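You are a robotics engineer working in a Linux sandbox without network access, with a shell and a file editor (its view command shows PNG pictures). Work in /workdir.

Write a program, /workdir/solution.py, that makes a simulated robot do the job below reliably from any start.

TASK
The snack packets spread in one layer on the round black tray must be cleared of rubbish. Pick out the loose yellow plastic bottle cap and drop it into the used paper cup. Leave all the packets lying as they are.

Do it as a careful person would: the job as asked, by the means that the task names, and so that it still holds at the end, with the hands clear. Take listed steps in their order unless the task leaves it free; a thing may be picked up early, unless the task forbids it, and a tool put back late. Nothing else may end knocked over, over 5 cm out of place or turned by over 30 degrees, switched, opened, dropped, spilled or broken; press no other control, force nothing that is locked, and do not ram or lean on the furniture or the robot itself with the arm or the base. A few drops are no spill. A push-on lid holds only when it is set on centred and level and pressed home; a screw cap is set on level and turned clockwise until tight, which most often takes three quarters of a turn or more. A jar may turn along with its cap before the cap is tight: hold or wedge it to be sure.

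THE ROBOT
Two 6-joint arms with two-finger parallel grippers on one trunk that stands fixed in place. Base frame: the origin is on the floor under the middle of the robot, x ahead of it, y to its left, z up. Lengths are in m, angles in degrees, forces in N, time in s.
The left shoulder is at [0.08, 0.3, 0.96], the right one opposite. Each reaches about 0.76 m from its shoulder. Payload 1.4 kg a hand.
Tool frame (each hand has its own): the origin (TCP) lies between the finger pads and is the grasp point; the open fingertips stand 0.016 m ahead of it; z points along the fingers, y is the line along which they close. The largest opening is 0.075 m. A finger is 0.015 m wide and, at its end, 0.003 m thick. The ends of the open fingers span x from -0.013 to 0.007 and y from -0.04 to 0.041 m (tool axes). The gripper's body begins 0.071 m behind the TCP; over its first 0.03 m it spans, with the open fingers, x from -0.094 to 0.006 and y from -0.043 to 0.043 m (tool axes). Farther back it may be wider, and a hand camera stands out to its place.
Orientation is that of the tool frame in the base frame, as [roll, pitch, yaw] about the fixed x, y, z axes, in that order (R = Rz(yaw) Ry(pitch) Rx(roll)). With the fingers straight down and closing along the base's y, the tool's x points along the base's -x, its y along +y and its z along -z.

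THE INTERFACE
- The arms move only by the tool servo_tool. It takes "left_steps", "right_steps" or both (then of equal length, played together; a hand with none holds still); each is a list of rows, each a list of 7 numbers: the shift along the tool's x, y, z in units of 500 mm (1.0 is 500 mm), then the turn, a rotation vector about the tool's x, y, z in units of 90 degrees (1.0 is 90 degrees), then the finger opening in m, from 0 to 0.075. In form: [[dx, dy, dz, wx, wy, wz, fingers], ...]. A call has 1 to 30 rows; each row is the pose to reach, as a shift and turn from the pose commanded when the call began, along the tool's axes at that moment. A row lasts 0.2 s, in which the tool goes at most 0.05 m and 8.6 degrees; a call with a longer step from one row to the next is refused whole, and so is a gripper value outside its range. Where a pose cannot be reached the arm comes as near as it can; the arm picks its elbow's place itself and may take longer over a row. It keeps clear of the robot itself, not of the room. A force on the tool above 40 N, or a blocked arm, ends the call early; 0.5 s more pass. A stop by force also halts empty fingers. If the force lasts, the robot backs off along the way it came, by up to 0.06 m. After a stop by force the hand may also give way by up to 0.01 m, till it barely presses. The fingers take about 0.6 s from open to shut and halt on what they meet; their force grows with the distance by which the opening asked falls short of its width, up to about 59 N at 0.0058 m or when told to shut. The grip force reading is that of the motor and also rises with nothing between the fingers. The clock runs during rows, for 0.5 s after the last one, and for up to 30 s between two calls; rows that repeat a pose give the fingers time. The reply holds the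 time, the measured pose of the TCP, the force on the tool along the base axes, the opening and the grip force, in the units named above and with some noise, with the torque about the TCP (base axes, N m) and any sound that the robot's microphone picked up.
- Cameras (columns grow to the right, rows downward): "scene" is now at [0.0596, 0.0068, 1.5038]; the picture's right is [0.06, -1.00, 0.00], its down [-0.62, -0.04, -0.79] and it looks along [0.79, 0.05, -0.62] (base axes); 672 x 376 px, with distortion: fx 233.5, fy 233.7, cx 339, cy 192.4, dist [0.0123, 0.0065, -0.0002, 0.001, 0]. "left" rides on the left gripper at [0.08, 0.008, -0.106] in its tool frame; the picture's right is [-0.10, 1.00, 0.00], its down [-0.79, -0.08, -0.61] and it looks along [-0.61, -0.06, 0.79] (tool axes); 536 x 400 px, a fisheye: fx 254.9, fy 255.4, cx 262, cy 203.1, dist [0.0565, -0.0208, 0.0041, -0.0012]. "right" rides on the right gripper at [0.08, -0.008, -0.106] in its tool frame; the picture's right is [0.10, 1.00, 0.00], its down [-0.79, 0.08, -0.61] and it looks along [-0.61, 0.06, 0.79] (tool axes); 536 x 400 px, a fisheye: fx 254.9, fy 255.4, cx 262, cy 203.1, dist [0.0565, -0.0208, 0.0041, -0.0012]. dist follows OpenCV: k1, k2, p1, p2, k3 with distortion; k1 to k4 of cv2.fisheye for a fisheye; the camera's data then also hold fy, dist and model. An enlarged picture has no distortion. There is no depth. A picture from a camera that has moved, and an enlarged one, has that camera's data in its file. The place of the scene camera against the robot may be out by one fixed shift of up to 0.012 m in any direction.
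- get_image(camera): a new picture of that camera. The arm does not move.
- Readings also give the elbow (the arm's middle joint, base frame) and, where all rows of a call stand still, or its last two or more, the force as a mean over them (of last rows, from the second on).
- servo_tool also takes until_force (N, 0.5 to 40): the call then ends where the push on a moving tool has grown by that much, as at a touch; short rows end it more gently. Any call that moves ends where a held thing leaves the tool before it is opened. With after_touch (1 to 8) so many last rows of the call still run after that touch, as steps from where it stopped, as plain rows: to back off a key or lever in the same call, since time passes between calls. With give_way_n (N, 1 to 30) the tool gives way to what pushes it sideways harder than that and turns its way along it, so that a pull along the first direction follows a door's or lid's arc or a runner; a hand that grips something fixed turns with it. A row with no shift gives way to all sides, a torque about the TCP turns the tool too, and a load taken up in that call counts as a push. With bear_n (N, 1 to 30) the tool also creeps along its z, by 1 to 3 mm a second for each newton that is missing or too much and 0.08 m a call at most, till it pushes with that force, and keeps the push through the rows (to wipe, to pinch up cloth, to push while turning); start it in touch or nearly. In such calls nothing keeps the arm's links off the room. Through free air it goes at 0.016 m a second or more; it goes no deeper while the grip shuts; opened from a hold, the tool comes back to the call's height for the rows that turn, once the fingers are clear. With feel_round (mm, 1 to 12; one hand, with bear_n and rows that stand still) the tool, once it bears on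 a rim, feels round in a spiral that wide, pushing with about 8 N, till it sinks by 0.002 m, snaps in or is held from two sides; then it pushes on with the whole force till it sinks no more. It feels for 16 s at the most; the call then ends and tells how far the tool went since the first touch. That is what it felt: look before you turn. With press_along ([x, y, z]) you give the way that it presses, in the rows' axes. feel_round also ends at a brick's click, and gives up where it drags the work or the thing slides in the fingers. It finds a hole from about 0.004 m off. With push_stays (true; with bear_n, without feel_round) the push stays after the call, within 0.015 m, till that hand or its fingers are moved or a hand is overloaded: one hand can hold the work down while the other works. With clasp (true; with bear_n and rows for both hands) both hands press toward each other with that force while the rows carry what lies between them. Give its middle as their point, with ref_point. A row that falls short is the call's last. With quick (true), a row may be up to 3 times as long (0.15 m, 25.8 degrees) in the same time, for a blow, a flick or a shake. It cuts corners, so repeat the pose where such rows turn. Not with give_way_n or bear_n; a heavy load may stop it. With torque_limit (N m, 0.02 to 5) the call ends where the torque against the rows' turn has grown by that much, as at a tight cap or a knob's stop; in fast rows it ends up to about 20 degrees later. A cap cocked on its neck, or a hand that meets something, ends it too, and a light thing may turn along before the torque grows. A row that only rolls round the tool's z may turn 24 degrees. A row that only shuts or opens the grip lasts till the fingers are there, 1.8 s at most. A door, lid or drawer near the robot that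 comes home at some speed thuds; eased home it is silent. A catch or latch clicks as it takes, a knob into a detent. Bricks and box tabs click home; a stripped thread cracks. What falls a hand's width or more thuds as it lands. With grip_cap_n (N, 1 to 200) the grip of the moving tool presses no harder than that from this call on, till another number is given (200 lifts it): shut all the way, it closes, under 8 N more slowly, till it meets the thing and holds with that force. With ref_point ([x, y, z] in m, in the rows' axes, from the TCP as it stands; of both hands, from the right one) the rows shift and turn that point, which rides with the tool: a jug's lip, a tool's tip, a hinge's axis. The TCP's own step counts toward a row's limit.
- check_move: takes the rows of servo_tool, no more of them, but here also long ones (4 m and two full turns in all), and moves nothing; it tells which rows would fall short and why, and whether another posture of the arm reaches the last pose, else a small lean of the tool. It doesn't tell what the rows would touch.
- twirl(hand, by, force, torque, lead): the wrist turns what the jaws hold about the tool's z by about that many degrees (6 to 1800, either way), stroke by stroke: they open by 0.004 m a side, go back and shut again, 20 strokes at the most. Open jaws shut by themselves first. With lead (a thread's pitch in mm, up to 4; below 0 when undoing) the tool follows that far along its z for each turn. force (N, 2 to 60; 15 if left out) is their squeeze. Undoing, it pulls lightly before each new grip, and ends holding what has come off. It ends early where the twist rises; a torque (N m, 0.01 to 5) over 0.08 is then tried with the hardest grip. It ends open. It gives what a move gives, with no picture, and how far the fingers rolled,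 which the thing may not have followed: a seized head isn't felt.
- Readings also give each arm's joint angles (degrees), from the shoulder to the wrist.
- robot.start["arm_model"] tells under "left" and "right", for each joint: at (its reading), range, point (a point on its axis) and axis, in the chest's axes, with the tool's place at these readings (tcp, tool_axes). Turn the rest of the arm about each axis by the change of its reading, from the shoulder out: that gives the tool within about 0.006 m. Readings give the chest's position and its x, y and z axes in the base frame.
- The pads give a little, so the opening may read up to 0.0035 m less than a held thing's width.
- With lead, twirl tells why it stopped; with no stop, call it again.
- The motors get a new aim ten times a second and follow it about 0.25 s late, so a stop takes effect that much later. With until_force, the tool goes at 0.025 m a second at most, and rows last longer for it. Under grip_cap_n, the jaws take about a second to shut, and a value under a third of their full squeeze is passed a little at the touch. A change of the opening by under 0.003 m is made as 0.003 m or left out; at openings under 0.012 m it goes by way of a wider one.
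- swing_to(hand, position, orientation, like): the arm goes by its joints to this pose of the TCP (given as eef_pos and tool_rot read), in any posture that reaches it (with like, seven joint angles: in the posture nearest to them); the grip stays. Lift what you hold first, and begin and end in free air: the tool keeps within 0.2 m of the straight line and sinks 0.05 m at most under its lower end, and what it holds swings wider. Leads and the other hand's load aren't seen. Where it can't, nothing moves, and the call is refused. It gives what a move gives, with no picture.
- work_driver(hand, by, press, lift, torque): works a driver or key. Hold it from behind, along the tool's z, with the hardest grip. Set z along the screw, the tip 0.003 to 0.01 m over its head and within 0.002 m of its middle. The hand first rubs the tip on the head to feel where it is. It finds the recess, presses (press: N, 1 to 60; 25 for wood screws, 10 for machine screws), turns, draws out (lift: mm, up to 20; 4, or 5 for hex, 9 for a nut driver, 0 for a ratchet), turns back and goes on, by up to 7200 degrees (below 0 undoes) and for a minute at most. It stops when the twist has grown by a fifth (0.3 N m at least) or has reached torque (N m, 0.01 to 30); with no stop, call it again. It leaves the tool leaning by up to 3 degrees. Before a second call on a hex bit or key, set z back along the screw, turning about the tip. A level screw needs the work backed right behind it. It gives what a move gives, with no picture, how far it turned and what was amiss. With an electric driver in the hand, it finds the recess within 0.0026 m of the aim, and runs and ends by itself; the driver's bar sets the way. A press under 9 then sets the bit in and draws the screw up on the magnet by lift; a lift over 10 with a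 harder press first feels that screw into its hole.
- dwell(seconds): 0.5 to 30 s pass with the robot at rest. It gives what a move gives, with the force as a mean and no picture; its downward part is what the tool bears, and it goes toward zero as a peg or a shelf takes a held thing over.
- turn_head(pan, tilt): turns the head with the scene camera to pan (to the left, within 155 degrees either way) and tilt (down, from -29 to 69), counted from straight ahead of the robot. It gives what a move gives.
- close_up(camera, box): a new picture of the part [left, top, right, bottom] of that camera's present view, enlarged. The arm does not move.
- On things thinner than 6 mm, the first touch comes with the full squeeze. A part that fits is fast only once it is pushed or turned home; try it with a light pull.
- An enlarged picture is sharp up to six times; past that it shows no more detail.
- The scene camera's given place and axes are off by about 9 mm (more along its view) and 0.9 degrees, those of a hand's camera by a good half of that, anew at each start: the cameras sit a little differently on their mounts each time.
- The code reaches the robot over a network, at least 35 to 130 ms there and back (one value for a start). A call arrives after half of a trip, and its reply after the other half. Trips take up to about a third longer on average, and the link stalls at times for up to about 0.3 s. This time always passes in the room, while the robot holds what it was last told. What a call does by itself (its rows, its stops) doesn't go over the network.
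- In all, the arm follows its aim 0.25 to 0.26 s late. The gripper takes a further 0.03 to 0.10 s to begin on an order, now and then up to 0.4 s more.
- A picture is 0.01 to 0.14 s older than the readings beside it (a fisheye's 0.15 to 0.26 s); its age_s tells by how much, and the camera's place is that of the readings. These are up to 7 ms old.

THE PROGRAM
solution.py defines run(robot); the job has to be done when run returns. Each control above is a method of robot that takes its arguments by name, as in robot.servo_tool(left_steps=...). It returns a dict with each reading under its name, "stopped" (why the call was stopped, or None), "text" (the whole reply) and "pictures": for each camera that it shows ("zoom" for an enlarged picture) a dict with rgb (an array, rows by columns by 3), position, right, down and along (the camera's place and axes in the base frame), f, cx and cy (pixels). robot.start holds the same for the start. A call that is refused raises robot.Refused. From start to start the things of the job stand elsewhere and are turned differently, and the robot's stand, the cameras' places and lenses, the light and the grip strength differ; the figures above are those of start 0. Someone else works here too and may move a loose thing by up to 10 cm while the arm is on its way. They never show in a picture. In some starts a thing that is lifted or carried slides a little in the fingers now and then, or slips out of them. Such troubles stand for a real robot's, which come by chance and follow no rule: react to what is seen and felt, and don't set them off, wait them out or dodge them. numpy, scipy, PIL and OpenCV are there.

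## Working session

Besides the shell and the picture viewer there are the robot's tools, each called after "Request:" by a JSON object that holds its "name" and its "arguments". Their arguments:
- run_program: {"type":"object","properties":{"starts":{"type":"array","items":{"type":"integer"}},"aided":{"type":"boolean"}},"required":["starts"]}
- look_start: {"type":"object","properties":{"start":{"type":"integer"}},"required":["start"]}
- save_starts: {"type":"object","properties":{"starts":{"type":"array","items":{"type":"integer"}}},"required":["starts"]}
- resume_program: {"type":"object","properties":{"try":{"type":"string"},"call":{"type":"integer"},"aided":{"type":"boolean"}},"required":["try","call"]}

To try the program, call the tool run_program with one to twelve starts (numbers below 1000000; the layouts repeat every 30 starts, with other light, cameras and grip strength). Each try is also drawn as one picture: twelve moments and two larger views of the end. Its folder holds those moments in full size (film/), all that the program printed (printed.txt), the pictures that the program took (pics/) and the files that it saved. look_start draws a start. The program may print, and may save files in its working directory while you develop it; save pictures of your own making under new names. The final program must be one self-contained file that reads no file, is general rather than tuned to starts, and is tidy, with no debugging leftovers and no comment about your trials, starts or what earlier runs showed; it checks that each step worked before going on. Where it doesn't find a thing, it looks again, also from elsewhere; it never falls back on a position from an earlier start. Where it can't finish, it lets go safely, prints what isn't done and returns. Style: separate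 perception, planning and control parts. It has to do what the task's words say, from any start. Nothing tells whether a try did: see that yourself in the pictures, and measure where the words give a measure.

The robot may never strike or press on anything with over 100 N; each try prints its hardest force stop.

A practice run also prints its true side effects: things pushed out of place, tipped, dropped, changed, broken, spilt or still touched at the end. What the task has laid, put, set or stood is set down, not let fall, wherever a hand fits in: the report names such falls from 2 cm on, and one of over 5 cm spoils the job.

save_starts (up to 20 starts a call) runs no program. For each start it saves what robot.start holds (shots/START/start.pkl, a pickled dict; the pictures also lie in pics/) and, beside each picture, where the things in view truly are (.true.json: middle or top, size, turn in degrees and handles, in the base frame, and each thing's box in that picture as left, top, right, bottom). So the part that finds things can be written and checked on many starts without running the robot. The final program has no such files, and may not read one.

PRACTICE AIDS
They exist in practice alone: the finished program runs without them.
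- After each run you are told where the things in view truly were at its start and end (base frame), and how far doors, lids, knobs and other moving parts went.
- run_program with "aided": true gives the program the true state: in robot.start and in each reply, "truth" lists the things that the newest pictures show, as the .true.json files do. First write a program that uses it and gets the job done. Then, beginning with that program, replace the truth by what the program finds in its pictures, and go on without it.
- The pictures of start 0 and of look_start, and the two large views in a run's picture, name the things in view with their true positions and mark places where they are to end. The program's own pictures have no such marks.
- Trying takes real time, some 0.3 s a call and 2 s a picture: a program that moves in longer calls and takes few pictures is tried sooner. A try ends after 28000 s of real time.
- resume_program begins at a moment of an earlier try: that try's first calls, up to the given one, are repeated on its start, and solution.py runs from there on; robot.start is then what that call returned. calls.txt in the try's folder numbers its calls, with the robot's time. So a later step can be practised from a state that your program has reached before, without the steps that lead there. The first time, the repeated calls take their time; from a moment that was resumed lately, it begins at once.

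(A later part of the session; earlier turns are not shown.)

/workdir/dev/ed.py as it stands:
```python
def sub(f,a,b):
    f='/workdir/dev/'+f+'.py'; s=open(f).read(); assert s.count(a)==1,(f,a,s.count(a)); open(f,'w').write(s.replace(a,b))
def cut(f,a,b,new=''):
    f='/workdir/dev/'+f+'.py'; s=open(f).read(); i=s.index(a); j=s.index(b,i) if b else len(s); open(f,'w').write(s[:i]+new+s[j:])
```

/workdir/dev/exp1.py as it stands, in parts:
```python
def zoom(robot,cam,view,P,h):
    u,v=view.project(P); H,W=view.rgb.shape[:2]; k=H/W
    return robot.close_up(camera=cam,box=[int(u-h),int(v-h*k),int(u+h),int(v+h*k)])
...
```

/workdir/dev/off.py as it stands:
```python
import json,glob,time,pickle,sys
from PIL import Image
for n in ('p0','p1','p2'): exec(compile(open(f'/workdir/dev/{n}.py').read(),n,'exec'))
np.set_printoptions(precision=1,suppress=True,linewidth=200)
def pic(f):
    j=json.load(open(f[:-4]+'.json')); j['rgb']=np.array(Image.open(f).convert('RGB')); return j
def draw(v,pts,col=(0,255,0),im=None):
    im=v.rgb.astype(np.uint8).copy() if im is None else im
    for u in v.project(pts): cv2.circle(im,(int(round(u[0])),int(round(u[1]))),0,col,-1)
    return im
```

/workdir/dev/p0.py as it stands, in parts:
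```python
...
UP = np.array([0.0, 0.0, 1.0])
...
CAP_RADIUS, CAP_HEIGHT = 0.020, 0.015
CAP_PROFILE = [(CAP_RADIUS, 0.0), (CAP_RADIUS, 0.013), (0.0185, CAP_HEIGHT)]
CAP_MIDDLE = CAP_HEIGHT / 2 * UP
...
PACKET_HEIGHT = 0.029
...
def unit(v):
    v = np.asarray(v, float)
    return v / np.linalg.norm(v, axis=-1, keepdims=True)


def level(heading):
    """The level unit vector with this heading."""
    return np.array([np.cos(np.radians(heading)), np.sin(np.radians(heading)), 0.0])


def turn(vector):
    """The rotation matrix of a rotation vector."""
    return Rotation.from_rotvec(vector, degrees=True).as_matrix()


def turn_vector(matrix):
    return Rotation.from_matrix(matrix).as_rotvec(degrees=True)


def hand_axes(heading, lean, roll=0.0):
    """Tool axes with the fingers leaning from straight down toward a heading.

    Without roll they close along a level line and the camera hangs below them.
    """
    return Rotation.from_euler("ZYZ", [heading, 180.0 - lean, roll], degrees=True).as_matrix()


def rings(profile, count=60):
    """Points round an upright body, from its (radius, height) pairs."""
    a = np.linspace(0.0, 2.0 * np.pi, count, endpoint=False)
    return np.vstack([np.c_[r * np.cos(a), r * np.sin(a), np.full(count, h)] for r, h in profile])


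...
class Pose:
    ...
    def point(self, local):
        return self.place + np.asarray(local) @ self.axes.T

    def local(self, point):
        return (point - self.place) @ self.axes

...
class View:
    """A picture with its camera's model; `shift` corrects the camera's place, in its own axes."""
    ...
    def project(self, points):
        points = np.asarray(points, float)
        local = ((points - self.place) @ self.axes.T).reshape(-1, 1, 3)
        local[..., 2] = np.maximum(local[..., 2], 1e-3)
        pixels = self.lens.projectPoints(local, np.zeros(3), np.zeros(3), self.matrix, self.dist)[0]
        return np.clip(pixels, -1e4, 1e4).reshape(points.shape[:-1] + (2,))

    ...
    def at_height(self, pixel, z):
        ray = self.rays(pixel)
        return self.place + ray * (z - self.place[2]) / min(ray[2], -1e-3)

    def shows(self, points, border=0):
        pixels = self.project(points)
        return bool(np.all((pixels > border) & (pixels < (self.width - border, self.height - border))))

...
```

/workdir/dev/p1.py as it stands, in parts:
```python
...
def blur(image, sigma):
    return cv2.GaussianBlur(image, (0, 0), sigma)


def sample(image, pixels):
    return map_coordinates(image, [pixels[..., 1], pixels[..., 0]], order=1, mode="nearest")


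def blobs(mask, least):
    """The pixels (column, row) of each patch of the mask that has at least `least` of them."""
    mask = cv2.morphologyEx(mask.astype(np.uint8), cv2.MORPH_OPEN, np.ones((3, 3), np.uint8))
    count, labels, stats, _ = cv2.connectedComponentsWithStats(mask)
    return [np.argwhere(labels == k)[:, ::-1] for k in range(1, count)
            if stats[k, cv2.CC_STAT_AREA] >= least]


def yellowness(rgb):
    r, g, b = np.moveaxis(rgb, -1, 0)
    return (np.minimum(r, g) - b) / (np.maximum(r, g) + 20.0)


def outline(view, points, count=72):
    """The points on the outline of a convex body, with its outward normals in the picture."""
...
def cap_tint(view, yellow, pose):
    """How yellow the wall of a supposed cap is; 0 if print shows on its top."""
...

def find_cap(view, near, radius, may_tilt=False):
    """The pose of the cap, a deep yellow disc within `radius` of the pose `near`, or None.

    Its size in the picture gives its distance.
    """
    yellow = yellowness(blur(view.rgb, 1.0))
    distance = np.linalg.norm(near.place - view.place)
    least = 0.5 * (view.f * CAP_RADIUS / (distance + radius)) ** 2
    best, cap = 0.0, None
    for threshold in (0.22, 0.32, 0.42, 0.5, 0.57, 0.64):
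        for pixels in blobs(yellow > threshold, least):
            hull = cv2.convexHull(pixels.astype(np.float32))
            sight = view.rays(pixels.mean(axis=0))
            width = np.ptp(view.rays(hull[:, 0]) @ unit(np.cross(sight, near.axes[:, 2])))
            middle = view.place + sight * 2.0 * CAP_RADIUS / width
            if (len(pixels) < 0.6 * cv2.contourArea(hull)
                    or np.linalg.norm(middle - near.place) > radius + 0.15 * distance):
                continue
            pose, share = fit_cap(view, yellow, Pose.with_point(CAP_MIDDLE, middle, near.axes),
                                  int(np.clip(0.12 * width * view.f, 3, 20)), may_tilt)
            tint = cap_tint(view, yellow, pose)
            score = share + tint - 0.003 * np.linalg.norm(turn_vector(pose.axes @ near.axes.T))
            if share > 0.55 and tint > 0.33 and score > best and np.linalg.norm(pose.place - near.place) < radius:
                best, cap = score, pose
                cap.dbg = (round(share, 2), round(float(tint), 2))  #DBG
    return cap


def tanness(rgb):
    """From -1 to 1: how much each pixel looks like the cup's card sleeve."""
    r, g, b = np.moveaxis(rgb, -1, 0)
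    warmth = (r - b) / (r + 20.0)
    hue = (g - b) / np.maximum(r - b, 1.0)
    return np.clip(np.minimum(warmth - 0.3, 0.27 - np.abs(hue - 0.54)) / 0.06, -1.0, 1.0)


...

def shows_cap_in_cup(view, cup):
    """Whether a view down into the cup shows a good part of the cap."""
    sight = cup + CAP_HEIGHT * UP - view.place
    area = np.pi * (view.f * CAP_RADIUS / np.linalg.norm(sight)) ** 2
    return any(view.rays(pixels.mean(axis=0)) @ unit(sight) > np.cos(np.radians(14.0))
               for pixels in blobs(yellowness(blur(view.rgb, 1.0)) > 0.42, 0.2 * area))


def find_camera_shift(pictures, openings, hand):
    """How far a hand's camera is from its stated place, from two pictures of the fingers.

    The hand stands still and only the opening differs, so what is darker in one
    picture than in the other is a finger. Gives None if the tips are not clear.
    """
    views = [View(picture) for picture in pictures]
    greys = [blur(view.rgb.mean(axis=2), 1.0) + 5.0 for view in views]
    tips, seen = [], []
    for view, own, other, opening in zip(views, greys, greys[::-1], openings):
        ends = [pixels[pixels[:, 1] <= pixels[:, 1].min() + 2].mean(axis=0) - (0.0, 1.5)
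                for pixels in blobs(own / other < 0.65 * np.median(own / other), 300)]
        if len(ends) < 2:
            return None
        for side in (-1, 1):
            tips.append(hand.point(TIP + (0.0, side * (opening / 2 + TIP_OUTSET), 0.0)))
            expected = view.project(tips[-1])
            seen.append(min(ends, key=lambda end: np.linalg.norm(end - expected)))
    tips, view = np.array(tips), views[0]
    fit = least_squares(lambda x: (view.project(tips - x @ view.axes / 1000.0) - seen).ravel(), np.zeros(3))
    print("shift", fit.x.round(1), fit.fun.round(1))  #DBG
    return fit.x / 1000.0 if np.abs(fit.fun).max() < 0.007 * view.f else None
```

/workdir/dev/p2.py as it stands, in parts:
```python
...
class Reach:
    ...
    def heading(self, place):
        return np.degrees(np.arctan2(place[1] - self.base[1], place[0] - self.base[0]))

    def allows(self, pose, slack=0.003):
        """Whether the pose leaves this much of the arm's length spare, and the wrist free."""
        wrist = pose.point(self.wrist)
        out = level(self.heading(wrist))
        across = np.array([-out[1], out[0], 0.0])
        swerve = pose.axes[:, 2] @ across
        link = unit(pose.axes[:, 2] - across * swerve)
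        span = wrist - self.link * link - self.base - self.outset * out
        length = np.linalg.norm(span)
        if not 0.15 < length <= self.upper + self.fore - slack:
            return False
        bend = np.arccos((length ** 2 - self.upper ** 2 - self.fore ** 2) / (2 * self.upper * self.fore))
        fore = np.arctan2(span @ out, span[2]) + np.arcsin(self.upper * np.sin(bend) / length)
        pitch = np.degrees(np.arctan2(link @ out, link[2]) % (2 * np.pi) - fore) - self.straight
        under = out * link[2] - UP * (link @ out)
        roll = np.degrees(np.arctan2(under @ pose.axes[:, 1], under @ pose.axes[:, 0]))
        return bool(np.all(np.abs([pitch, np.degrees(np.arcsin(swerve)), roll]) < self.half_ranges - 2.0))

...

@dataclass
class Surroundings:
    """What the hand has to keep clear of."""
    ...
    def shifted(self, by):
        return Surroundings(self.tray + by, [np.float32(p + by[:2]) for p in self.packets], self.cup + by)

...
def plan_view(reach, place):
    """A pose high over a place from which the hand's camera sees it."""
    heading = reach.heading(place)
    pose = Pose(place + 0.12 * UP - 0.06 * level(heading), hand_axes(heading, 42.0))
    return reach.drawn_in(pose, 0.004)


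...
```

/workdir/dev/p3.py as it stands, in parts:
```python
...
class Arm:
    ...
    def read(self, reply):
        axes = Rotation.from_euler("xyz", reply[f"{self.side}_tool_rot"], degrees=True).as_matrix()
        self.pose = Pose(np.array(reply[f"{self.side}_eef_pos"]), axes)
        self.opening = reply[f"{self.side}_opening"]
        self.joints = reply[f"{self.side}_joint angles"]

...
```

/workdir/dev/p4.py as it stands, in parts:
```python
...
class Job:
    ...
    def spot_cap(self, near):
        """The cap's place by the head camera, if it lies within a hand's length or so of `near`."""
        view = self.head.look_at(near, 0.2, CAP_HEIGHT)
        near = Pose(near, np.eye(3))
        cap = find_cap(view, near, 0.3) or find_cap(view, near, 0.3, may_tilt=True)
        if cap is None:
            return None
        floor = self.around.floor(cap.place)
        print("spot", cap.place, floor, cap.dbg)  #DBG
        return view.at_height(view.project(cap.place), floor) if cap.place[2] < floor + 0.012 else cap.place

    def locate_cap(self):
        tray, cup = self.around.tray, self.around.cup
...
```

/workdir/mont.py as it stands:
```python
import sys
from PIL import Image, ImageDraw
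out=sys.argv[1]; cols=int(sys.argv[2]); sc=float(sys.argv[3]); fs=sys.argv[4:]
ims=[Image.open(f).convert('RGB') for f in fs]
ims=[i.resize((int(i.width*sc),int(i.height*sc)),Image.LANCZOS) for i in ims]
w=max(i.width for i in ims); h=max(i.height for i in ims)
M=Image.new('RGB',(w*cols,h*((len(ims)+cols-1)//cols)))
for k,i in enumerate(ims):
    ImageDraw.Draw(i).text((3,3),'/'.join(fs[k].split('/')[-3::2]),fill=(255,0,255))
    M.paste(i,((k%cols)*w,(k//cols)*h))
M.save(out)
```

View /workdir/pics/m.png

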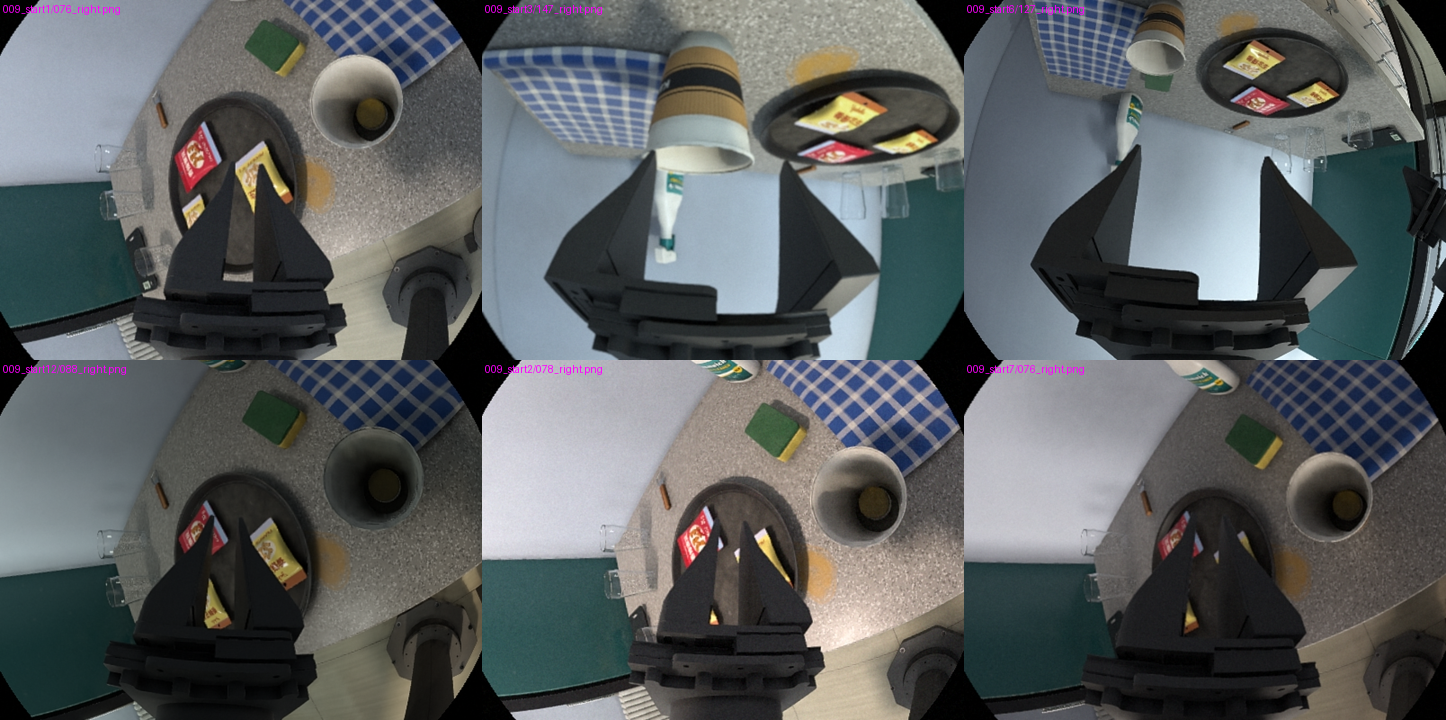

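```bash
cd /workdir && cat > dev/t4.py <<'E'
exec(open('/workdir/dev/off.py').read())
np.set_printoptions(precision=2)
fs=['runs/009_start1/pics/076_right.png','runs/009_start3/pics/075_right.png','runs/009_start6/pics/101_right.png','runs/009_start12/pics/088_right.png','runs/009_start2/pics/078_right.png','runs/009_start7/pics/076_right.png']
cups=[(0.678,-0.155),(0.677,-.156),(0.628,-.155),(.625,-.204),(.677,-.155),(.676,-.157)]
tiles=[]
for f,c in zip(fs,cups):
    v=View(pic(f)); u=v.project(np.r_[c,0.93]).astype(int)
    b=blur(v.rgb,1.5)
    y=yellowness(b)
    r,g,bl=np.moveaxis(b,-1,0); y2=(np.minimum(r,g)-bl)/(np.maximum(r,g)+4)
    sl=np.s_[max(u[1]-90,0):max(u[1]-90,0)+180,u[0]-110:u[0]+70]
    t=np.vstack([np.clip(v.rgb[sl]*2,0,255),np.dstack([np.clip(y2[sl]*400,0,255)]*3)])
    cv2.circle(t,(110,90),1,(255,0,0),-1)
    tiles.append(t)
    w=np.s_[u[1]-20:u[1]+20,u[0]-20:u[0]+20]; k=np.unravel_index(blur(y2,4)[w].argmax(),(40,40))
    print(f,b[w][k],y[w][k],y2[w][k])
Image.fromarray(np.hstack(tiles).astype(np.uint8)).resize((1620,540)).save('pics/m.png')
E
python3 dev/t4.py; grep -v '    >' runs/009_start3/log.txt | tail -22 | cut -c1-200;  grep -v '    >' runs/009_start6/log.txt | cut -c1-200; grep -v '    >' runs/009_start12/log.txt | cut -c1-200
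```

```text
runs/009_start1/pics/076_right.png [72.65 58.97 23.39] 0.3839295 0.4640714
runs/009_start3/pics/075_right.png [96.65 80.88 27.6 ] 0.4567282 0.5293317
runs/009_start6/pics/101_right.png [35.17 33.35 19.98] 0.24235111 0.34135577
runs/009_start12/pics/088_right.png [23.93 21.5   9.76] 0.2672466 0.4203402
runs/009_start2/pics/078_right.png [50.42 40.59 19.99] 0.29254165 0.3785534
runs/009_start7/pics/076_right.png [42.   32.78 11.72] 0.3396979 0.45785594
spot [ 0.7686 -0.0907  0.9456] 0.9056348649869873 (0.68, 0.43)
cap None
Trying again: the hand's camera does not show the cap.
spot [ 0.7895 -0.0923  0.93  ] 0.9056348649869873 (0.71, 0.43)
cap None
Trying again: the hand's camera does not show the cap.
spot [ 0.7853 -0.092   0.9332] 0.9056348649869873 (0.71, 0.43)
cap None
Trying again: the hand's camera does not show the cap.
spot [ 0.7888 -0.0923  0.9305] 0.9056348649869873 (0.68, 0.43)
cap None
Trying again: the hand's camera does not show the cap.
spot [ 0.796  -0.093   0.9251] 0.9056348649869873 (0.69, 0.43)
cap None
Trying again: the hand's camera does not show the cap.
spot [ 0.7869 -0.092   0.9319] 0.9056348649869873 (0.71, 0.43)
cap None
Trying again: the hand's camera does not show the cap.
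spot [ 0.8052 -0.0935  0.9182] 0.9056348649869873 (0.64, 0.43)
cap None
Trying again: the hand's camera does not show the cap.
The cap is not in the cup: too many attempts went wrong.
scene [0.6896 0.1442 0.9293] [0.6487 0.1575 0.9333] [ 0.6269 -0.1411  0.9293] 3 (1.0, 0.58)
spot [0.6488 0.1574 0.9331] 0.9332944459758239 (0.99, 0.59)
shift [-1.8  1.6  9.1] [ 0.2  0.8 -0.3 -1.1  0.2  2.4 -0.1 -2.1]
cap [0.6409 0.1479 0.9145] [-0.   1.7  0. ] [-48.2  24.4 126. ] (0.99, 0.61)
spot [0.6458 0.1566 0.9359] 0.9332944459758239 (1.0, 0.57)
bias [ -7.6994  -9.3725 -18.8155] tray [ 0.0411 -0.0131 -0.004 ]
  grasp (0, 36.0, 0.0, 0.066, 21.7, 5.4)
cap [0.6406 0.1482 0.9145] [0.  1.8 0. ] [-31.7   9.9  62. ] (0.94, 0.61)
  grasp (0, 36.0, 0.0, 0.066, 21.7, 5.1)
cap [0.6411 0.148  0.9145] [0.  1.8 0. ] [-14.2   5.6  25.1] (1.0, 0.6)
  grasp (0, 36.2, 0.0, 0.066, 21.1, 5.4)
cap None
Trying again: the cap is not between the fingers.
spot [0.641  0.148  0.9146] 0.9144789946588524 (1.0, 0.58)
cap [0.6415 0.1478 0.9139] [-0.3  1.5  0.3] [-53.2  15.2 108.5] (0.97, 0.62)
spot [0.638  0.1472 0.9174] 0.9144789946588524 (1.0, 0.57)
bias [ 0.4678 -0.1866 -0.5509] tray [ 0.0409 -0.0132 -0.004 ]
  grasp (0, 35.8, 0.0, 0.066, 22.2, 5.4)
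cap [0.6412 0.1492 0.9143] [0.2 1.9 0.3] [-30.    6.4  60.8] (0.97, 0.61)
  grasp (0, 36.3, 0.0, 0.066, 21.5, 3.9)
cap [0.6418 0.1498 0.9145] [0.2 1.9 0.3] [-14.5   2.5  24.6] (0.99, 0.6)
  grasp (10, 36.8, 0.0, 0.066, 20.6, 4.0)
cap [0.6423 0.1488 0.9143] [0.2 1.9 0.3] [-0.2  2.3  2. ] (0.96, 0.57)
cap [0.6064 0.1606 0.9724] [0.7 3.9 0.2] [0.2 0.1 2.9] (0.9, 0.59)
head cup [ 0.6188 -0.151   0.9099]
cap [ 0.5682 -0.1067  1.0678] [-14.5 -36.  -32.4] [-0.2  0.1  3.3] (0.92, 0.56)
cup [ 0.629  -0.1587  0.9067] 0.94
miss [ 64.4687 -54.9125  -0.    ] 0.053980056382132754
cup [ 0.6242 -0.1539  0.9103] 0.99
miss [-6.0586  2.5136 -0.    ] 0.04238955571988488
cup [ 0.6281 -0.1572  0.9117] 0.97
miss [ 2.7443 -3.5736 -0.    ] 0.02117003681300965
head cup [ 0.6215 -0.1524  0.9099]
inspect (0, 50, -115, 0.1, 0.32, 0.6016014822947104, -0.1581852912047279) [ 0.6265 -0.0802  1.1294]
shift [-0.5  4.   9.7] [ 0.   1.   0.2 -0.9 -0.2  1.1  0.  -1.3]
inspect (0, 70, 115, 0.4, 0.28, -0.6424477282041394, -0.10847012798766355) [ 0.5583 -0.1899  1.1147]
Trying again: the cap is not to be seen in the cup.
spot [ 0.5084 -0.0571  1.1161] 0.9099281438094258 (0.72, 0.41)
cap None
Trying again: the hand's camera does not show the cap.
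The cap is not in the cup: the cap is nowhere to be seen.
scene [0.6906 0.0918 0.9183] [0.6506 0.1053 0.9223] [ 0.6251 -0.1933  0.9183] 3 (1.0, 0.58)
spot [0.649  0.105  0.9238] 0.9223125672042067 (1.0, 0.59)
shift [-6.  -0.9 -1.2] [-0.2 -0.1  0.  -0.2  0.1  0.4  0.  -0.2]
cap [0.6407 0.1071 0.9096] [3.4 2.5 0.1] [-44.9  24.3 128.9] (0.96, 0.6)
spot [0.6458 0.1044 0.927 ] 0.9223125672042067 (1.0, 0.57)
bias [-10.0731   1.7835 -12.7562] tray [ 0.0399 -0.0135 -0.004 ]
  grasp (0, 39.8, 0.0, 0.066, 16.5, 4.9)
cap [0.6373 0.1025 0.9143] [3.3 1.9 0.1] [-26.1  17.9  57.2] (0.99, 0.59)
  grasp (0, 39.3, 0.0, 0.066, 22.3, 9.5)
cap [0.6389 0.1003 0.9145] [3.3 1.9 0.1] [-14.4   9.2  23.2] (0.99, 0.58)
  grasp (0, 39.8, 0.0, 0.066, 20.5, 11.7)
cap [0.6472 0.0974 0.9111] [3.3 1.9 0.1] [-6.6  4.   4. ] (0.56, 0.54)
cap [0.6385 0.0993 0.9157] [3.3 1.9 0.1] [ 5.  -0.2  0.8] (0.97, 0.54)
cap [0.6386 0.0988 0.9159] [3.3 1.9 0.1] [ 3.7 -1.5  0.7] (0.94, 0.54)
cap None
head cup [ 0.6142 -0.192   0.9056]
cap [ 0.5646 -0.1447  1.0665] [-22.  -37.3 -21.1] [ 3.2 -0.8  1. ] (0.94, 0.47)
cup [ 0.6282 -0.1936  0.9035] 0.98
miss [ 67.4367 -52.3094  -0.    ] 0.05543694884951843
cup [ 0.6284 -0.1952  0.909 ] 0.98
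miss [ 3.7638 -2.1173 -0.    ] 0.05254466139049695
cup [ 0.6252 -0.1965  0.9096] 0.93
miss [-1.5926 -0.0915 -0.    ] 0.030937228185540774
head cup [ 0.6152 -0.1927  0.9056]
inspect (0, 50, -115, 0.1, 0.32, 0.6012363734520402, -0.1567169792304229) [ 0.6244 -0.121   1.1247]
shift [7.3 1.4 1.1] [ 0.5 -0.3  1.   0.  -0.6 -0.6 -0.9  0.9]
Trying again: the cap is not to be seen in the cup.
The cap is not in the cup: the cap is nowhere to be seen.
```

View /workdir/pics/m.png

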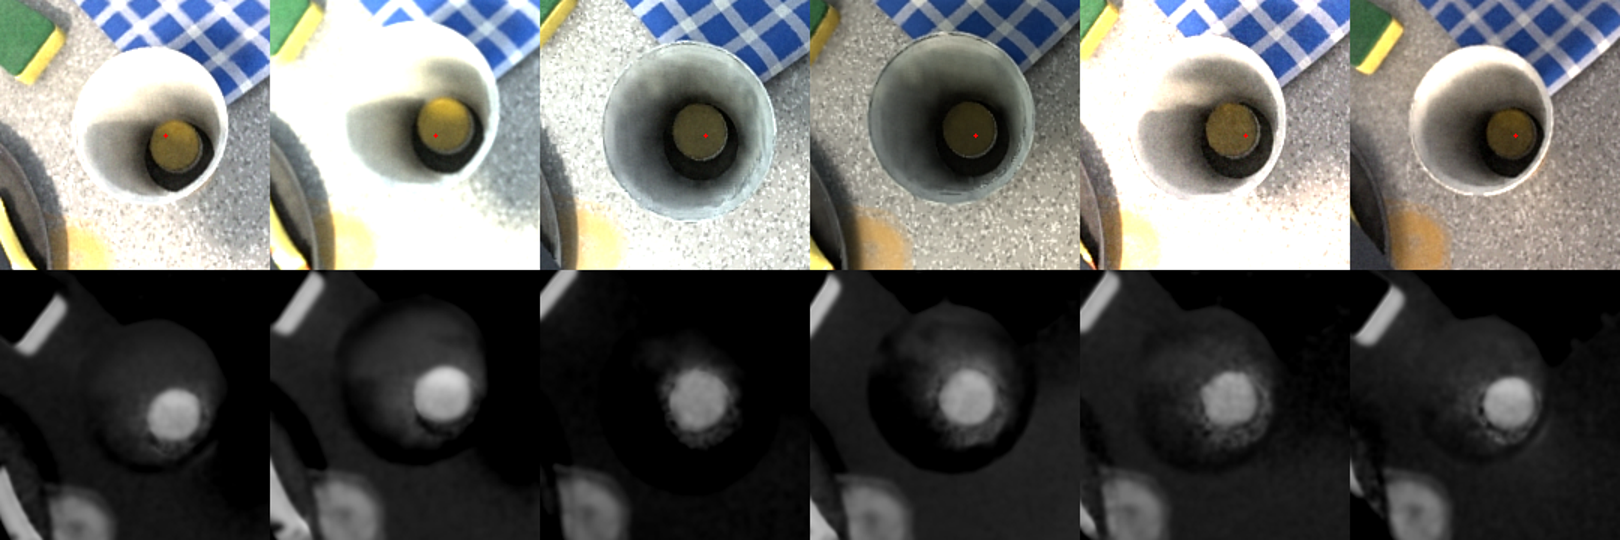

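```bash
cd /workdir && sed -n 28,44p runs/009_start6/calls.txt | cut -c1-80; ls runs/009_start6/pics/*zoom.png | xargs -n1 basename | tr '\n' ' '; echo; ls runs/009_start12/pics/*zoom.png | xargs -n1 basename| tr '\n' ' '; echo;  ls runs/009_start3/pics/*zoom.png | xargs -n1 basename| tr '\n' ' '
```

```text
28 26.8 s close_up
29 28.8 s servo_tool
30 31.2 s servo_tool
31 31.3 s get_image
32 31.4 s close_up
33 34.2 s servo_tool
34 36.4 s servo_tool
35 37.2 s swing_to
36 38.3 s turn_head
37 38.4 s get_image
38 38.5 s close_up
39 41.2 s servo_tool
40 41.3 s get_image
41 41.6 s close_up
42 41.8 s close_up
43 44.0 s servo_tool
44 45.4 s servo_tool
003_zoom.png 004_zoom.png 007_zoom.png 016_zoom.png 018_zoom.png 021_zoom.png 023_zoom.png 027_zoom.png 032_zoom.png 037_zoom.png 044_zoom.png 047_zoom.png 048_zoom.png 053_zoom.png 058_zoom.png 062_zoom.png 067_zoom.png 070_zoom.png 073_zoom.png 087_zoom.png 096_zoom.png 098_zoom.png 118_zoom.png 119_zoom.png 120_zoom.png 121_zoom.png 124_zoom.png 125_zoom.png 128_zoom.png 135_zoom.png 136_zoom.png 137_zoom.png 138_zoom.png 141_zoom.png 142_zoom.png 143_zoom.png 144_zoom.png 147_zoom.png 148_zoom.png 149_zoom.png 150_zoom.png 153_zoom.png 154_zoom.png 155_zoom.png 156_zoom.png 159_zoom.png 160_zoom.png 161_zoom.png 162_zoom.png 
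003_zoom.png 004_zoom.png 007_zoom.png 016_zoom.png 018_zoom.png 021_zoom.png 023_zoom.png 027_zoom.png 032_zoom.png 037_zoom.png 043_zoom.png 048_zoom.png 053_zoom.png 057_zoom.png 060_zoom.png 074_zoom.png 083_zoom.png 085_zoom.png 098_zoom.png 099_zoom.png 100_zoom.png 101_zoom.png 104_zoom.png 105_zoom.png 106_zoom.png 107_zoom.png 110_zoom.png 111_zoom.png 112_zoom.png 113_zoom.png 116_zoom.png 117_zoom.png 118_zoom.png 119_zoom.png 122_zoom.png 123_zoom.png 124_zoom.png 125_zoom.png 
003_zoom.png 004_zoom.png 007_zoom.png 015_zoom.png 018_zoom.png 021_zoom.png 022_zoom.png 027_zoom.png 031_zoom.png 036_zoom.png 041_zoom.png 044_zoom.png 047_zoom.png 061_zoom.png 069_zoom.png 072_zoom.png 085_zoom.png 088_zoom.png 095_zoom.png 098_zoom.png 105_zoom.png 108_zoom.png 115_zoom.png 118_zoom.png 125_zoom.png 128_zoom.png 135_zoom.png 138_zoom.png 145_zoom.png 148_zoom.png 
```

```bash
cd /workdir && python3 mont.py pics/m.png 3 0.6 runs/009_start6/pics/{037,125}_zoom.png runs/009_start12/pics/{037,043,057}_zoom.png runs/009_start3/pics/085_zoom.png; python3 -c "
from PIL import Image
print(Image.open('/workdir/runs/009_start6/pics/037_zoom.png').size, Image.open('/workdir/runs/009_start3/pics/085_zoom.png').size)"
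```

```text
(536, 536) (672, 378)
```

View /workdir/pics/m.png

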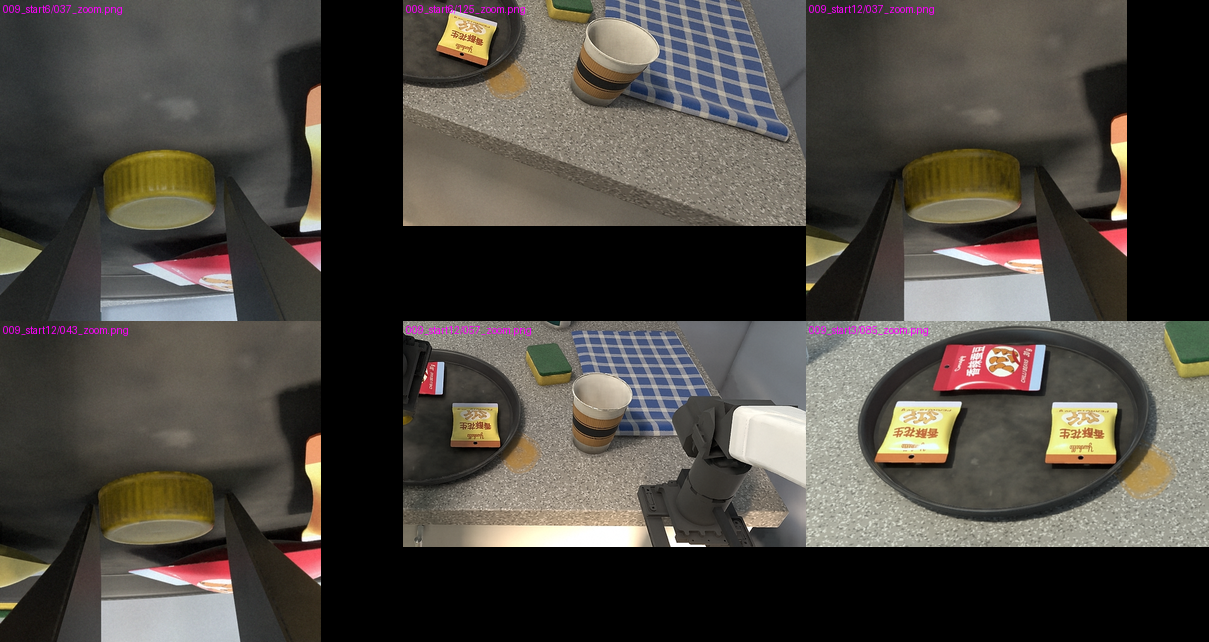

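```bash
cd /workdir && cat > dev/t5.py <<'E'
exec(open('/workdir/dev/off.py').read())
np.set_printoptions(precision=4)
_fit=fit_cap
tiles=[]
def fit_cap(view,yellow,pose,reach,may):
    p,s=_fit(view,yellow,pose,reach,may)
    print('   ',pose.place,reach,'->',p.place,round(s,2),'eye',unit(p.local(view.place))[2].round(2))
    im=draw(view,pose.point(rings(CAP_PROFILE,200)),(255,0,0)); im=draw(view,p.point(rings(CAP_PROFILE,200)),(0,255,0),im)
    tiles.append(im[200:420,130:400])
    return p,s
for f,near,t in [('runs/009_start6/pics/037_zoom.png',[0.6411,0.148,0.9145],[0,1.8,0]),('runs/009_start12/pics/037_zoom.png',[0.6389,0.1003,0.9145],[3.3,1.9,0])]:
    v=View(pic(f),np.array({'6':[-1.8,1.6,9.1],'2':[-6,-.9,-1.2]}[f.split('/')[1][-1]])/1000)
    print(f); c=find_cap(v,Pose(np.array(near),turn(t)),0.05)
    print(' prior'); fit_cap(v,yellowness(blur(v.rgb,1)),Pose(np.array(near),turn(t)),20,False)
    tiles.append(np.dstack([np.clip(yellowness(blur(v.rgb,1))*400,0,255)]*3)[200:420,130:400].astype(np.uint8))
while len(tiles)%5: tiles.append(tiles[0]*0)
Image.fromarray(np.vstack([np.hstack(tiles[i:i+5]) for i in range(0,len(tiles),5)])).save('pics/m.png')
E
python3 dev/t5.py
```

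```text
runs/009_start6/pics/037_zoom.png
    [0.6392 0.1489 0.9085] 20 -> [0.641  0.1484 0.9037] 0.15 eye 0.47
    [0.6403 0.1486 0.9077] 20 -> [0.641  0.1484 0.9031] 0.15 eye 0.47
    [0.6419 0.1482 0.9068] 20 -> [0.6409 0.1483 0.9025] 0.14 eye 0.47
    [0.6461 0.1467 0.9041] 20 -> [0.6407 0.1485 0.9031] 0.17 eye 0.47
    [0.6716 0.1381 0.8887] 17 -> [0.7212 0.1256 0.8669] 0.35 eye 0.43
 prior
    [0.6411 0.148  0.9145] 20 -> [0.6414 0.1484 0.9143] 0.97 eye 0.4
runs/009_start12/pics/037_zoom.png
    [0.6385 0.1005 0.91  ] 20 -> [0.639  0.1005 0.9058] 0.22 eye 0.36
    [0.6406 0.0999 0.9092] 20 -> [0.6588 0.0936 0.9057] 0.36 eye 0.31
    [0.6421 0.0992 0.9084] 20 -> [0.6658 0.09   0.9022] 0.32 eye 0.32
    [0.6556 0.0958 0.9019] 20 -> [0.6959 0.0823 0.8887] 0.32 eye 0.32
 prior
    [0.6389 0.1003 0.9145] 20 -> [0.6404 0.0996 0.9143] 0.96 eye 0.31
```

View /workdir/pics/m.png

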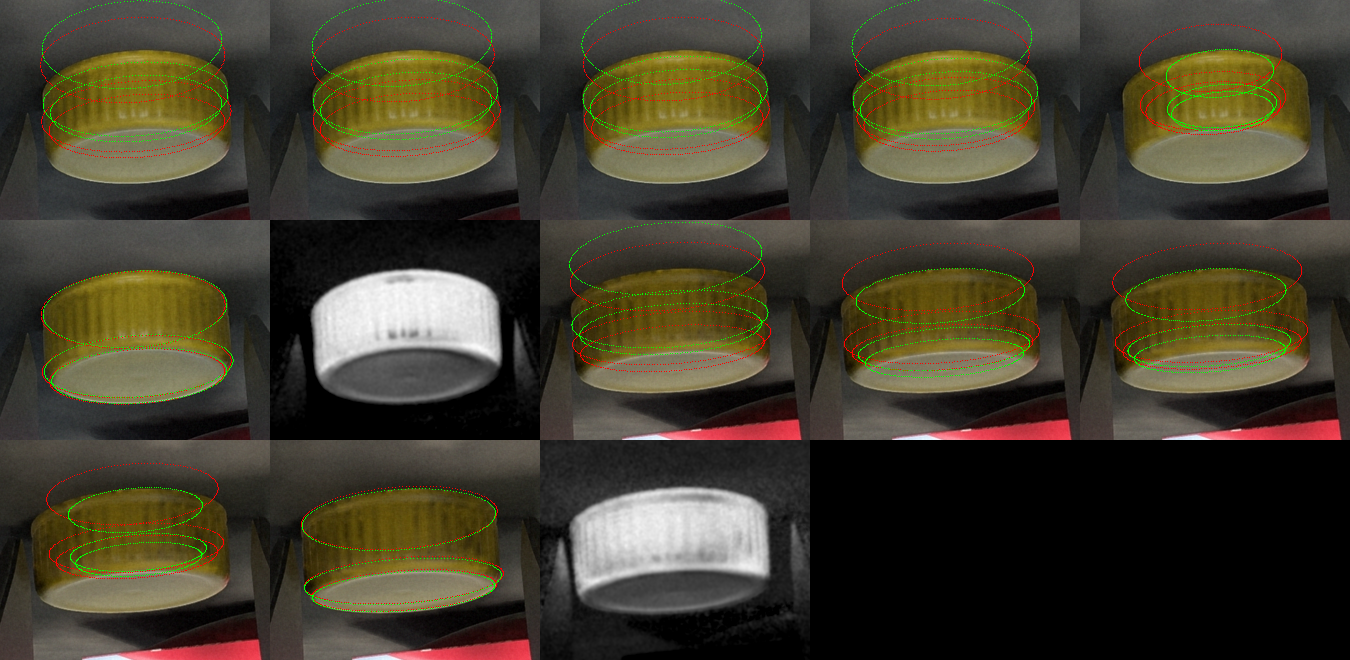

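```bash
cd /workdir && python3 - <<'E'
exec(open('dev/ed.py').read())
cut('p1','def find_cap(','def tanness','''def cap_guesses(view, yellow, near, radius):
    """Rough places of the cap, from yellow patches; the width of a patch gives its distance."""
    distance = np.linalg.norm(near.place - view.place)
    least = 0.5 * (view.f * CAP_RADIUS / (distance + radius)) ** 2
    axis = near.axes[:, 2]
    guesses = [near.place] if view.shows(near.place) else []
    for threshold in (0.22, 0.32, 0.42, 0.5, 0.57, 0.64):
        for pixels in blobs(yellow > threshold, least):
            hull = cv2.convexHull(pixels.astype(np.float32))
            if len(pixels) < 0.6 * cv2.contourArea(hull):
                continue
            sight, rays = view.rays(pixels.mean(axis=0)), view.rays(hull[:, 0])
            side = unit(np.cross(sight, axis))
            away = np.cross(axis, side)
            length = 2.0 * CAP_RADIUS / np.ptp(rays @ side)
            centred = view.place + length * sight - CAP_HEIGHT / 2 * axis
            upward = np.cross(side, sight)  # under a glaring top, only the lower edge is to be trusted
            rise = length * (rays @ upward).min() - (centred - CAP_RADIUS * away - view.place) @ upward
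            for place in (centred, centred + rise * upward):
                if (np.linalg.norm(place - near.place) < radius + 0.15 * distance
                        and all(np.linalg.norm(place - other) > 0.003 for other in guesses)):
                    guesses.append(place)
    return guesses


def find_cap(view, near, radius, may_tilt=False):
    """The pose of the cap, a deep yellow disc within `radius` of the pose `near`, or None."""
    yellow = yellowness(blur(view.rgb, 1.0))
    best, cap = 0.0, None
    for place in cap_guesses(view, yellow, near, radius):
        reach = int(np.clip(0.24 * CAP_RADIUS * view.f / np.linalg.norm(place - view.place), 3, 20))
        pose, share = fit_cap(view, yellow, Pose(place, near.axes), reach, may_tilt)
        tint = cap_tint(view, yellow, pose)
        score = share + tint - 0.003 * np.linalg.norm(turn_vector(pose.axes @ near.axes.T))
        if share > 0.55 and tint > 0.33 and score > best and np.linalg.norm(pose.place - near.place) < radius:
            best, cap = score, pose
            cap.dbg = (round(share, 2), round(float(tint), 2))  #DBG
    return cap


''')
E
cat > dev/t6.py <<'E'
exec(open('/workdir/dev/off.py').read())
from multiprocessing import Pool
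np.set_printoptions(precision=3)
def go(f):
    v=View(pic(f))
    if v.place[2]<1.4: return []
    yellow=yellowness(blur(v.rgb,1.0)); out=[]
    near=Pose(v.at_height((v.width/2,v.height/2),0.92),np.eye(3))
    for may in (False,True):
      for place in cap_guesses(v,yellow,near,0.3):
        reach = int(np.clip(0.24 * CAP_RADIUS * v.f / np.linalg.norm(place - v.place), 3, 20))
        p,s=fit_cap(v,yellow,Pose(place,near.axes),reach,may); t=cap_tint(v,yellow,p)
        if s>0.5 and t>0.3:
            pts,n=outline(v,p.point(rings(CAP_PROFILE))); px=v.project(pts)
            fall=np.median(sample(yellow,px-3*n)-sample(yellow,px+3*n))
            c=blur(v.rgb,2)[tuple(np.clip(v.project(p.point(CAP_MIDDLE)).astype(int),0,(v.width-1,v.height-1))[::-1])]
            g=v.at_height(v.project(p.place),0.915)
            out.append((f,may,g,p.place[2],s,t,fall,(c[1]-c[2])/(c[0]-c[2])))
    return out
fs=sorted(glob.glob('runs/00[79]*/pics/*zoom.png'))
with Pool(8) as P: R=sum(P.map(go,fs),[])
true=[r for r in R if 0.07<r[2][1]<0.18]; false=[r for r in R if not 0.07<r[2][1]<0.18]
for name,S in (('true',true),('false',false)):
    A=np.array([r[4:] for r in S]); print(name,len(S)); print(np.percentile(A,[0,5,50,95,100],axis=0))
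for r in sorted(false,key=lambda r:-r[4]-r[5])[:12]: print(r[0][5:],r[1],r[2],np.array(r[3:]))
for r in sorted(true,key=lambda r:r[4]+r[5])[:8]: print(r[0][5:],r[1],r[2],np.array(r[3:]))
E
nproc; time python3 dev/t6.py; python3 dev/t5.py
```

```text
2
true 521
[[0.542 0.336 0.077 0.664]
 [0.903 0.516 0.371 0.744]
 [1.    0.587 0.435 0.793]
 [1.    0.639 0.493 0.883]
 [1.    0.653 0.522 0.933]]
false 227
[[0.514 0.302 0.036 0.546]
 [0.528 0.321 0.108 0.583]
 [0.653 0.36  0.171 0.658]
 [0.847 0.429 0.303 0.911]
 [0.917 0.431 0.364 1.085]]
009_start7/pics/004_zoom.png True [ 0.806 -0.101  0.915] [1.062 0.917 0.406 0.302 0.757]
007_start3/pics/004_zoom.png True [ 0.824 -0.086  0.915] [1.051 0.889 0.428 0.317 0.932]
009_start3/pics/004_zoom.png True [ 0.823 -0.086  0.915] [1.068 0.889 0.423 0.315 0.939]
009_start3/pics/004_zoom.png True [ 0.823 -0.086  0.915] [1.072 0.889 0.423 0.315 0.939]
007_start9/pics/004_zoom.png True [ 0.81  -0.111  0.915] [1.071 0.889 0.402 0.345 0.931]
007_start3/pics/004_zoom.png True [ 0.829 -0.085  0.915] [1.054 0.861 0.429 0.319 1.   ]
007_start4/pics/053_zoom.png True [ 0.862 -0.119  0.915] [1.092 0.861 0.424 0.246 0.776]
007_start11/pics/004_zoom.png True [ 0.862 -0.104  0.915] [1.084 0.875 0.403 0.317 0.848]
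009_start1/pics/004_zoom.png True [ 0.853 -0.103  0.915] [1.078 0.861 0.401 0.329 0.873]
007_start8/pics/004_zoom.png True [ 0.805 -0.101  0.915] [1.082 0.847 0.413 0.31  0.857]
007_start1/pics/004_zoom.png True [ 0.852 -0.103  0.915] [1.079 0.861 0.397 0.324 0.866]
007_start10/pics/004_zoom.png True [ 0.822 -0.118  0.915] [1.09  0.847 0.405 0.364 0.903]
009_start12/pics/004_zoom.png False [0.646 0.171 0.915] [0.495 0.542 0.348 0.077 0.806]
009_start12/pics/004_zoom.png False [0.669 0.176 0.915] [0.744 0.569 0.368 0.1   0.688]
009_start12/pics/004_zoom.png True [0.667 0.179 0.915] [0.759 0.597 0.35  0.096 0.664]
007_start7/pics/003_zoom.png True [0.692 0.151 0.915] [0.997 0.653 0.474 0.178 0.747]
009_start6/pics/048_zoom.png False [0.665 0.163 0.915] [0.858 0.569 0.57  0.174 0.794]
007_start11/pics/003_zoom.png True [0.74  0.156 0.915] [1.025 0.653 0.536 0.163 0.796]
007_start4/pics/003_zoom.png True [0.732 0.151 0.915] [0.95  0.875 0.336 0.375 0.795]
007_start5/pics/003_zoom.png True [0.711 0.165 0.915] [0.947 0.75  0.525 0.371 0.786]
runs/009_start6/pics/037_zoom.png
    [0.6411 0.148  0.9145] 20 -> [0.6414 0.1484 0.9143] 0.97 eye 0.4
    [0.6392 0.1489 0.9085] 20 -> [0.641  0.1484 0.9037] 0.15 eye 0.47
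    [0.6419 0.1482 0.9068] 20 -> [0.6409 0.1483 0.9025] 0.14 eye 0.47
    [0.644  0.1476 0.9115] 20 -> [0.6414 0.1484 0.9143] 0.97 eye 0.4
    [0.6461 0.1467 0.9041] 20 -> [0.6407 0.1485 0.9031] 0.17 eye 0.47
    [0.6485 0.146  0.9091] 20 -> [0.6414 0.1484 0.9143] 0.97 eye 0.4
    [0.6716 0.1381 0.8887] 16 -> [0.7042 0.131  0.8762] 0.38 eye 0.43
    [0.6746 0.1372 0.8951] 16 -> [0.6414 0.1484 0.9143] 0.96 eye 0.4
 prior
    [0.6411 0.148  0.9145] 20 -> [0.6414 0.1484 0.9143] 0.97 eye 0.4
runs/009_start12/pics/037_zoom.png
    [0.6389 0.1003 0.9145] 20 -> [0.6404 0.0996 0.9143] 0.96 eye 0.31
    [0.6385 0.1005 0.91  ] 20 -> [0.639  0.1005 0.9058] 0.22 eye 0.36
    [0.6416 0.0993 0.9123] 20 -> [0.6404 0.0996 0.9142] 0.96 eye 0.31
    [0.6421 0.0992 0.9084] 20 -> [0.6658 0.09   0.9022] 0.32 eye 0.32
    [0.6556 0.0958 0.9019] 20 -> [0.6959 0.0823 0.8887] 0.32 eye 0.32
    [0.657  0.0951 0.9061] 20 -> [0.6404 0.0996 0.9143] 0.96 eye 0.31
 prior
    [0.6389 0.1003 0.9145] 20 -> [0.6404 0.0996 0.9143] 0.96 eye 0.31
real	0m38.273s
user	1m14.233s
sys	0m0.637s
```

```bash
cd /workdir && python3 - <<'E'
exec(open('dev/ed.py').read())
sub('p1','''    best, cap = 0.0, None
    for place in cap_guesses''','''    best, cap = 1.6, None
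    for place in cap_guesses''')
sub('p1','''        score = share + tint - 0.003 * np.linalg.norm(turn_vector(pose.axes @ near.axes.T))
        if share > 0.55 and tint > 0.33 and score > best and''','''        score = share + 2.0 * tint - 0.003 * np.linalg.norm(turn_vector(pose.axes @ near.axes.T))
        if share > 0.55 and score > best and''')
cut('p1','def shows_cap_in_cup','def find_camera_shift','''def shows_cap_in_cup(view, cup):
    """Whether a view down into the cup shows a disc of the cap's size, yellower than all round it."""
    sight = cup + CAP_HEIGHT * UP - view.place
    radius = view.f * CAP_RADIUS / np.linalg.norm(sight)
    yellow = blur(yellowness(blur(view.rgb, 1.5)), 0.2 * radius)
    grid = np.mgrid[-2.0:2.01:0.1, -2.0:2.01:0.1].reshape(2, -1).T
    spots = view.project(view.place + sight) + radius * grid[np.linalg.norm(grid, axis=1) <= 2.0]
    surround = sample(yellow, spots[:, None] + rings([(1.6 * radius, 0.0)], 24)[:, :2])
    print("in cup", (sample(yellow, spots) - np.percentile(surround, 80, axis=1)).max())  #DBG
    return bool((sample(yellow, spots) - np.percentile(surround, 80, axis=1)).max() > 0.1)


''')
cut('p2','    def allows','@dataclass\nclass Surr','''    def in_plane(self, pose):
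        """The arm's level direction, its wrist link's direction and the way from shoulder to that link."""
        wrist = pose.point(self.wrist)
        out = level(self.heading(wrist))
        link = unit(out * (pose.axes[:, 2] @ out) + UP * pose.axes[2, 2])
        return out, link, wrist - self.link * link - self.base - self.outset * out

    def spare(self, pose):
        """How much of the arm's length the pose leaves unused."""
        return self.upper + self.fore - np.linalg.norm(self.in_plane(pose)[2])

    def allows(self, pose, slack=0.003):
        """Whether the pose leaves this much of the arm's length spare, and the wrist free."""
        out, link, span = self.in_plane(pose)
        length = np.linalg.norm(span)
        if not 0.15 < length <= self.upper + self.fore - slack:
            return False
        bend = np.arccos((length ** 2 - self.upper ** 2 - self.fore ** 2) / (2 * self.upper * self.fore))
        fore = np.arctan2(span @ out, span[2]) + np.arcsin(self.upper * np.sin(bend) / length)
        pitch = np.degrees(np.arctan2(link @ out, link[2]) % (2 * np.pi) - fore) - self.straight
        swerve = np.degrees(np.arcsin(pose.axes[:, 2] @ np.cross(UP, out)))
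        under = out * link[2] - UP * (link @ out)
        roll = np.degrees(np.arctan2(under @ pose.axes[:, 1], under @ pose.axes[:, 0]))
        return bool(np.all(np.abs([pitch, swerve, roll]) < self.half_ranges - 2.0))

    def drawn_in(self, pose, slack=0.0005):
        """The pose, or the nearest one toward the shoulder for which the arm is long enough."""
        out = level(self.heading(pose.place))
        poses = (pose.shifted(-back * out) for back in np.arange(0.0, 0.4, 0.001))
        return next((nearer for nearer in poses if self.spare(nearer) >= slack), pose)


''')
sub('p2','place + 0.12 * UP - 0.06 * level(heading), hand_axes(heading, 42.0)','place + 0.15 * UP - 0.06 * level(heading), hand_axes(heading, 40.0)')
sub('p4','''    print("spot", cap.place, floor, cap.dbg)  #DBG
''','''    print("spot", cap.place, floor, cap.dbg)  #DBG
        if abs(cap.place[2] - floor - PACKET_HEIGHT / 2) > 0.045:
            return None
''')
E
cat > dev/t4.py <<'E'
exec(open('/workdir/dev/off.py').read())
fs=['runs/009_start1/pics/076_right.png','runs/009_start3/pics/075_right.png','runs/009_start6/pics/101_right.png','runs/009_start12/pics/088_right.png','runs/009_start2/pics/078_right.png','runs/009_start7/pics/076_right.png']
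import re
for f in fs:
    l=[x for x in open(f.split('pics')[0]+'log.txt') if x.startswith('head cup')][1]
    c=np.array(re.findall(r'-?\d\.\d*',l),float)
    v=View(pic(f)); print(shows_cap_in_cup(v,c), v.project(c+0.015*UP))
E
python3 dev/t4.py; ls runs/009_start6/pics/*left.png
```

```text
in cup 0.2648744
True [410.1 137.5]
in cup 0.30193603
True [411.5 138.3]
in cup 0.18790561
True [432.8 159.7]
in cup 0.16955727
True [429.9 157.3]
in cup 0.18705314
True [445.7 174.8]
in cup 0.23864551
True [425.  154.4]
runs/009_start6/pics/000_left.png
runs/009_start6/pics/013_left.png
runs/009_start6/pics/020_left.png
runs/009_start6/pics/026_left.png
runs/009_start6/pics/031_left.png
runs/009_start6/pics/036_left.png
runs/009_start6/pics/046_left.png
runs/009_start6/pics/052_left.png
runs/009_start6/pics/056_left.png
runs/009_start6/pics/061_left.png
runs/009_start6/pics/066_left.png
runs/009_start6/pics/072_left.png
runs/009_start6/pics/074_left.png
runs/009_start6/pics/077_left.png
runs/009_start6/pics/079_left.png
runs/009_start6/pics/107_left.png
```

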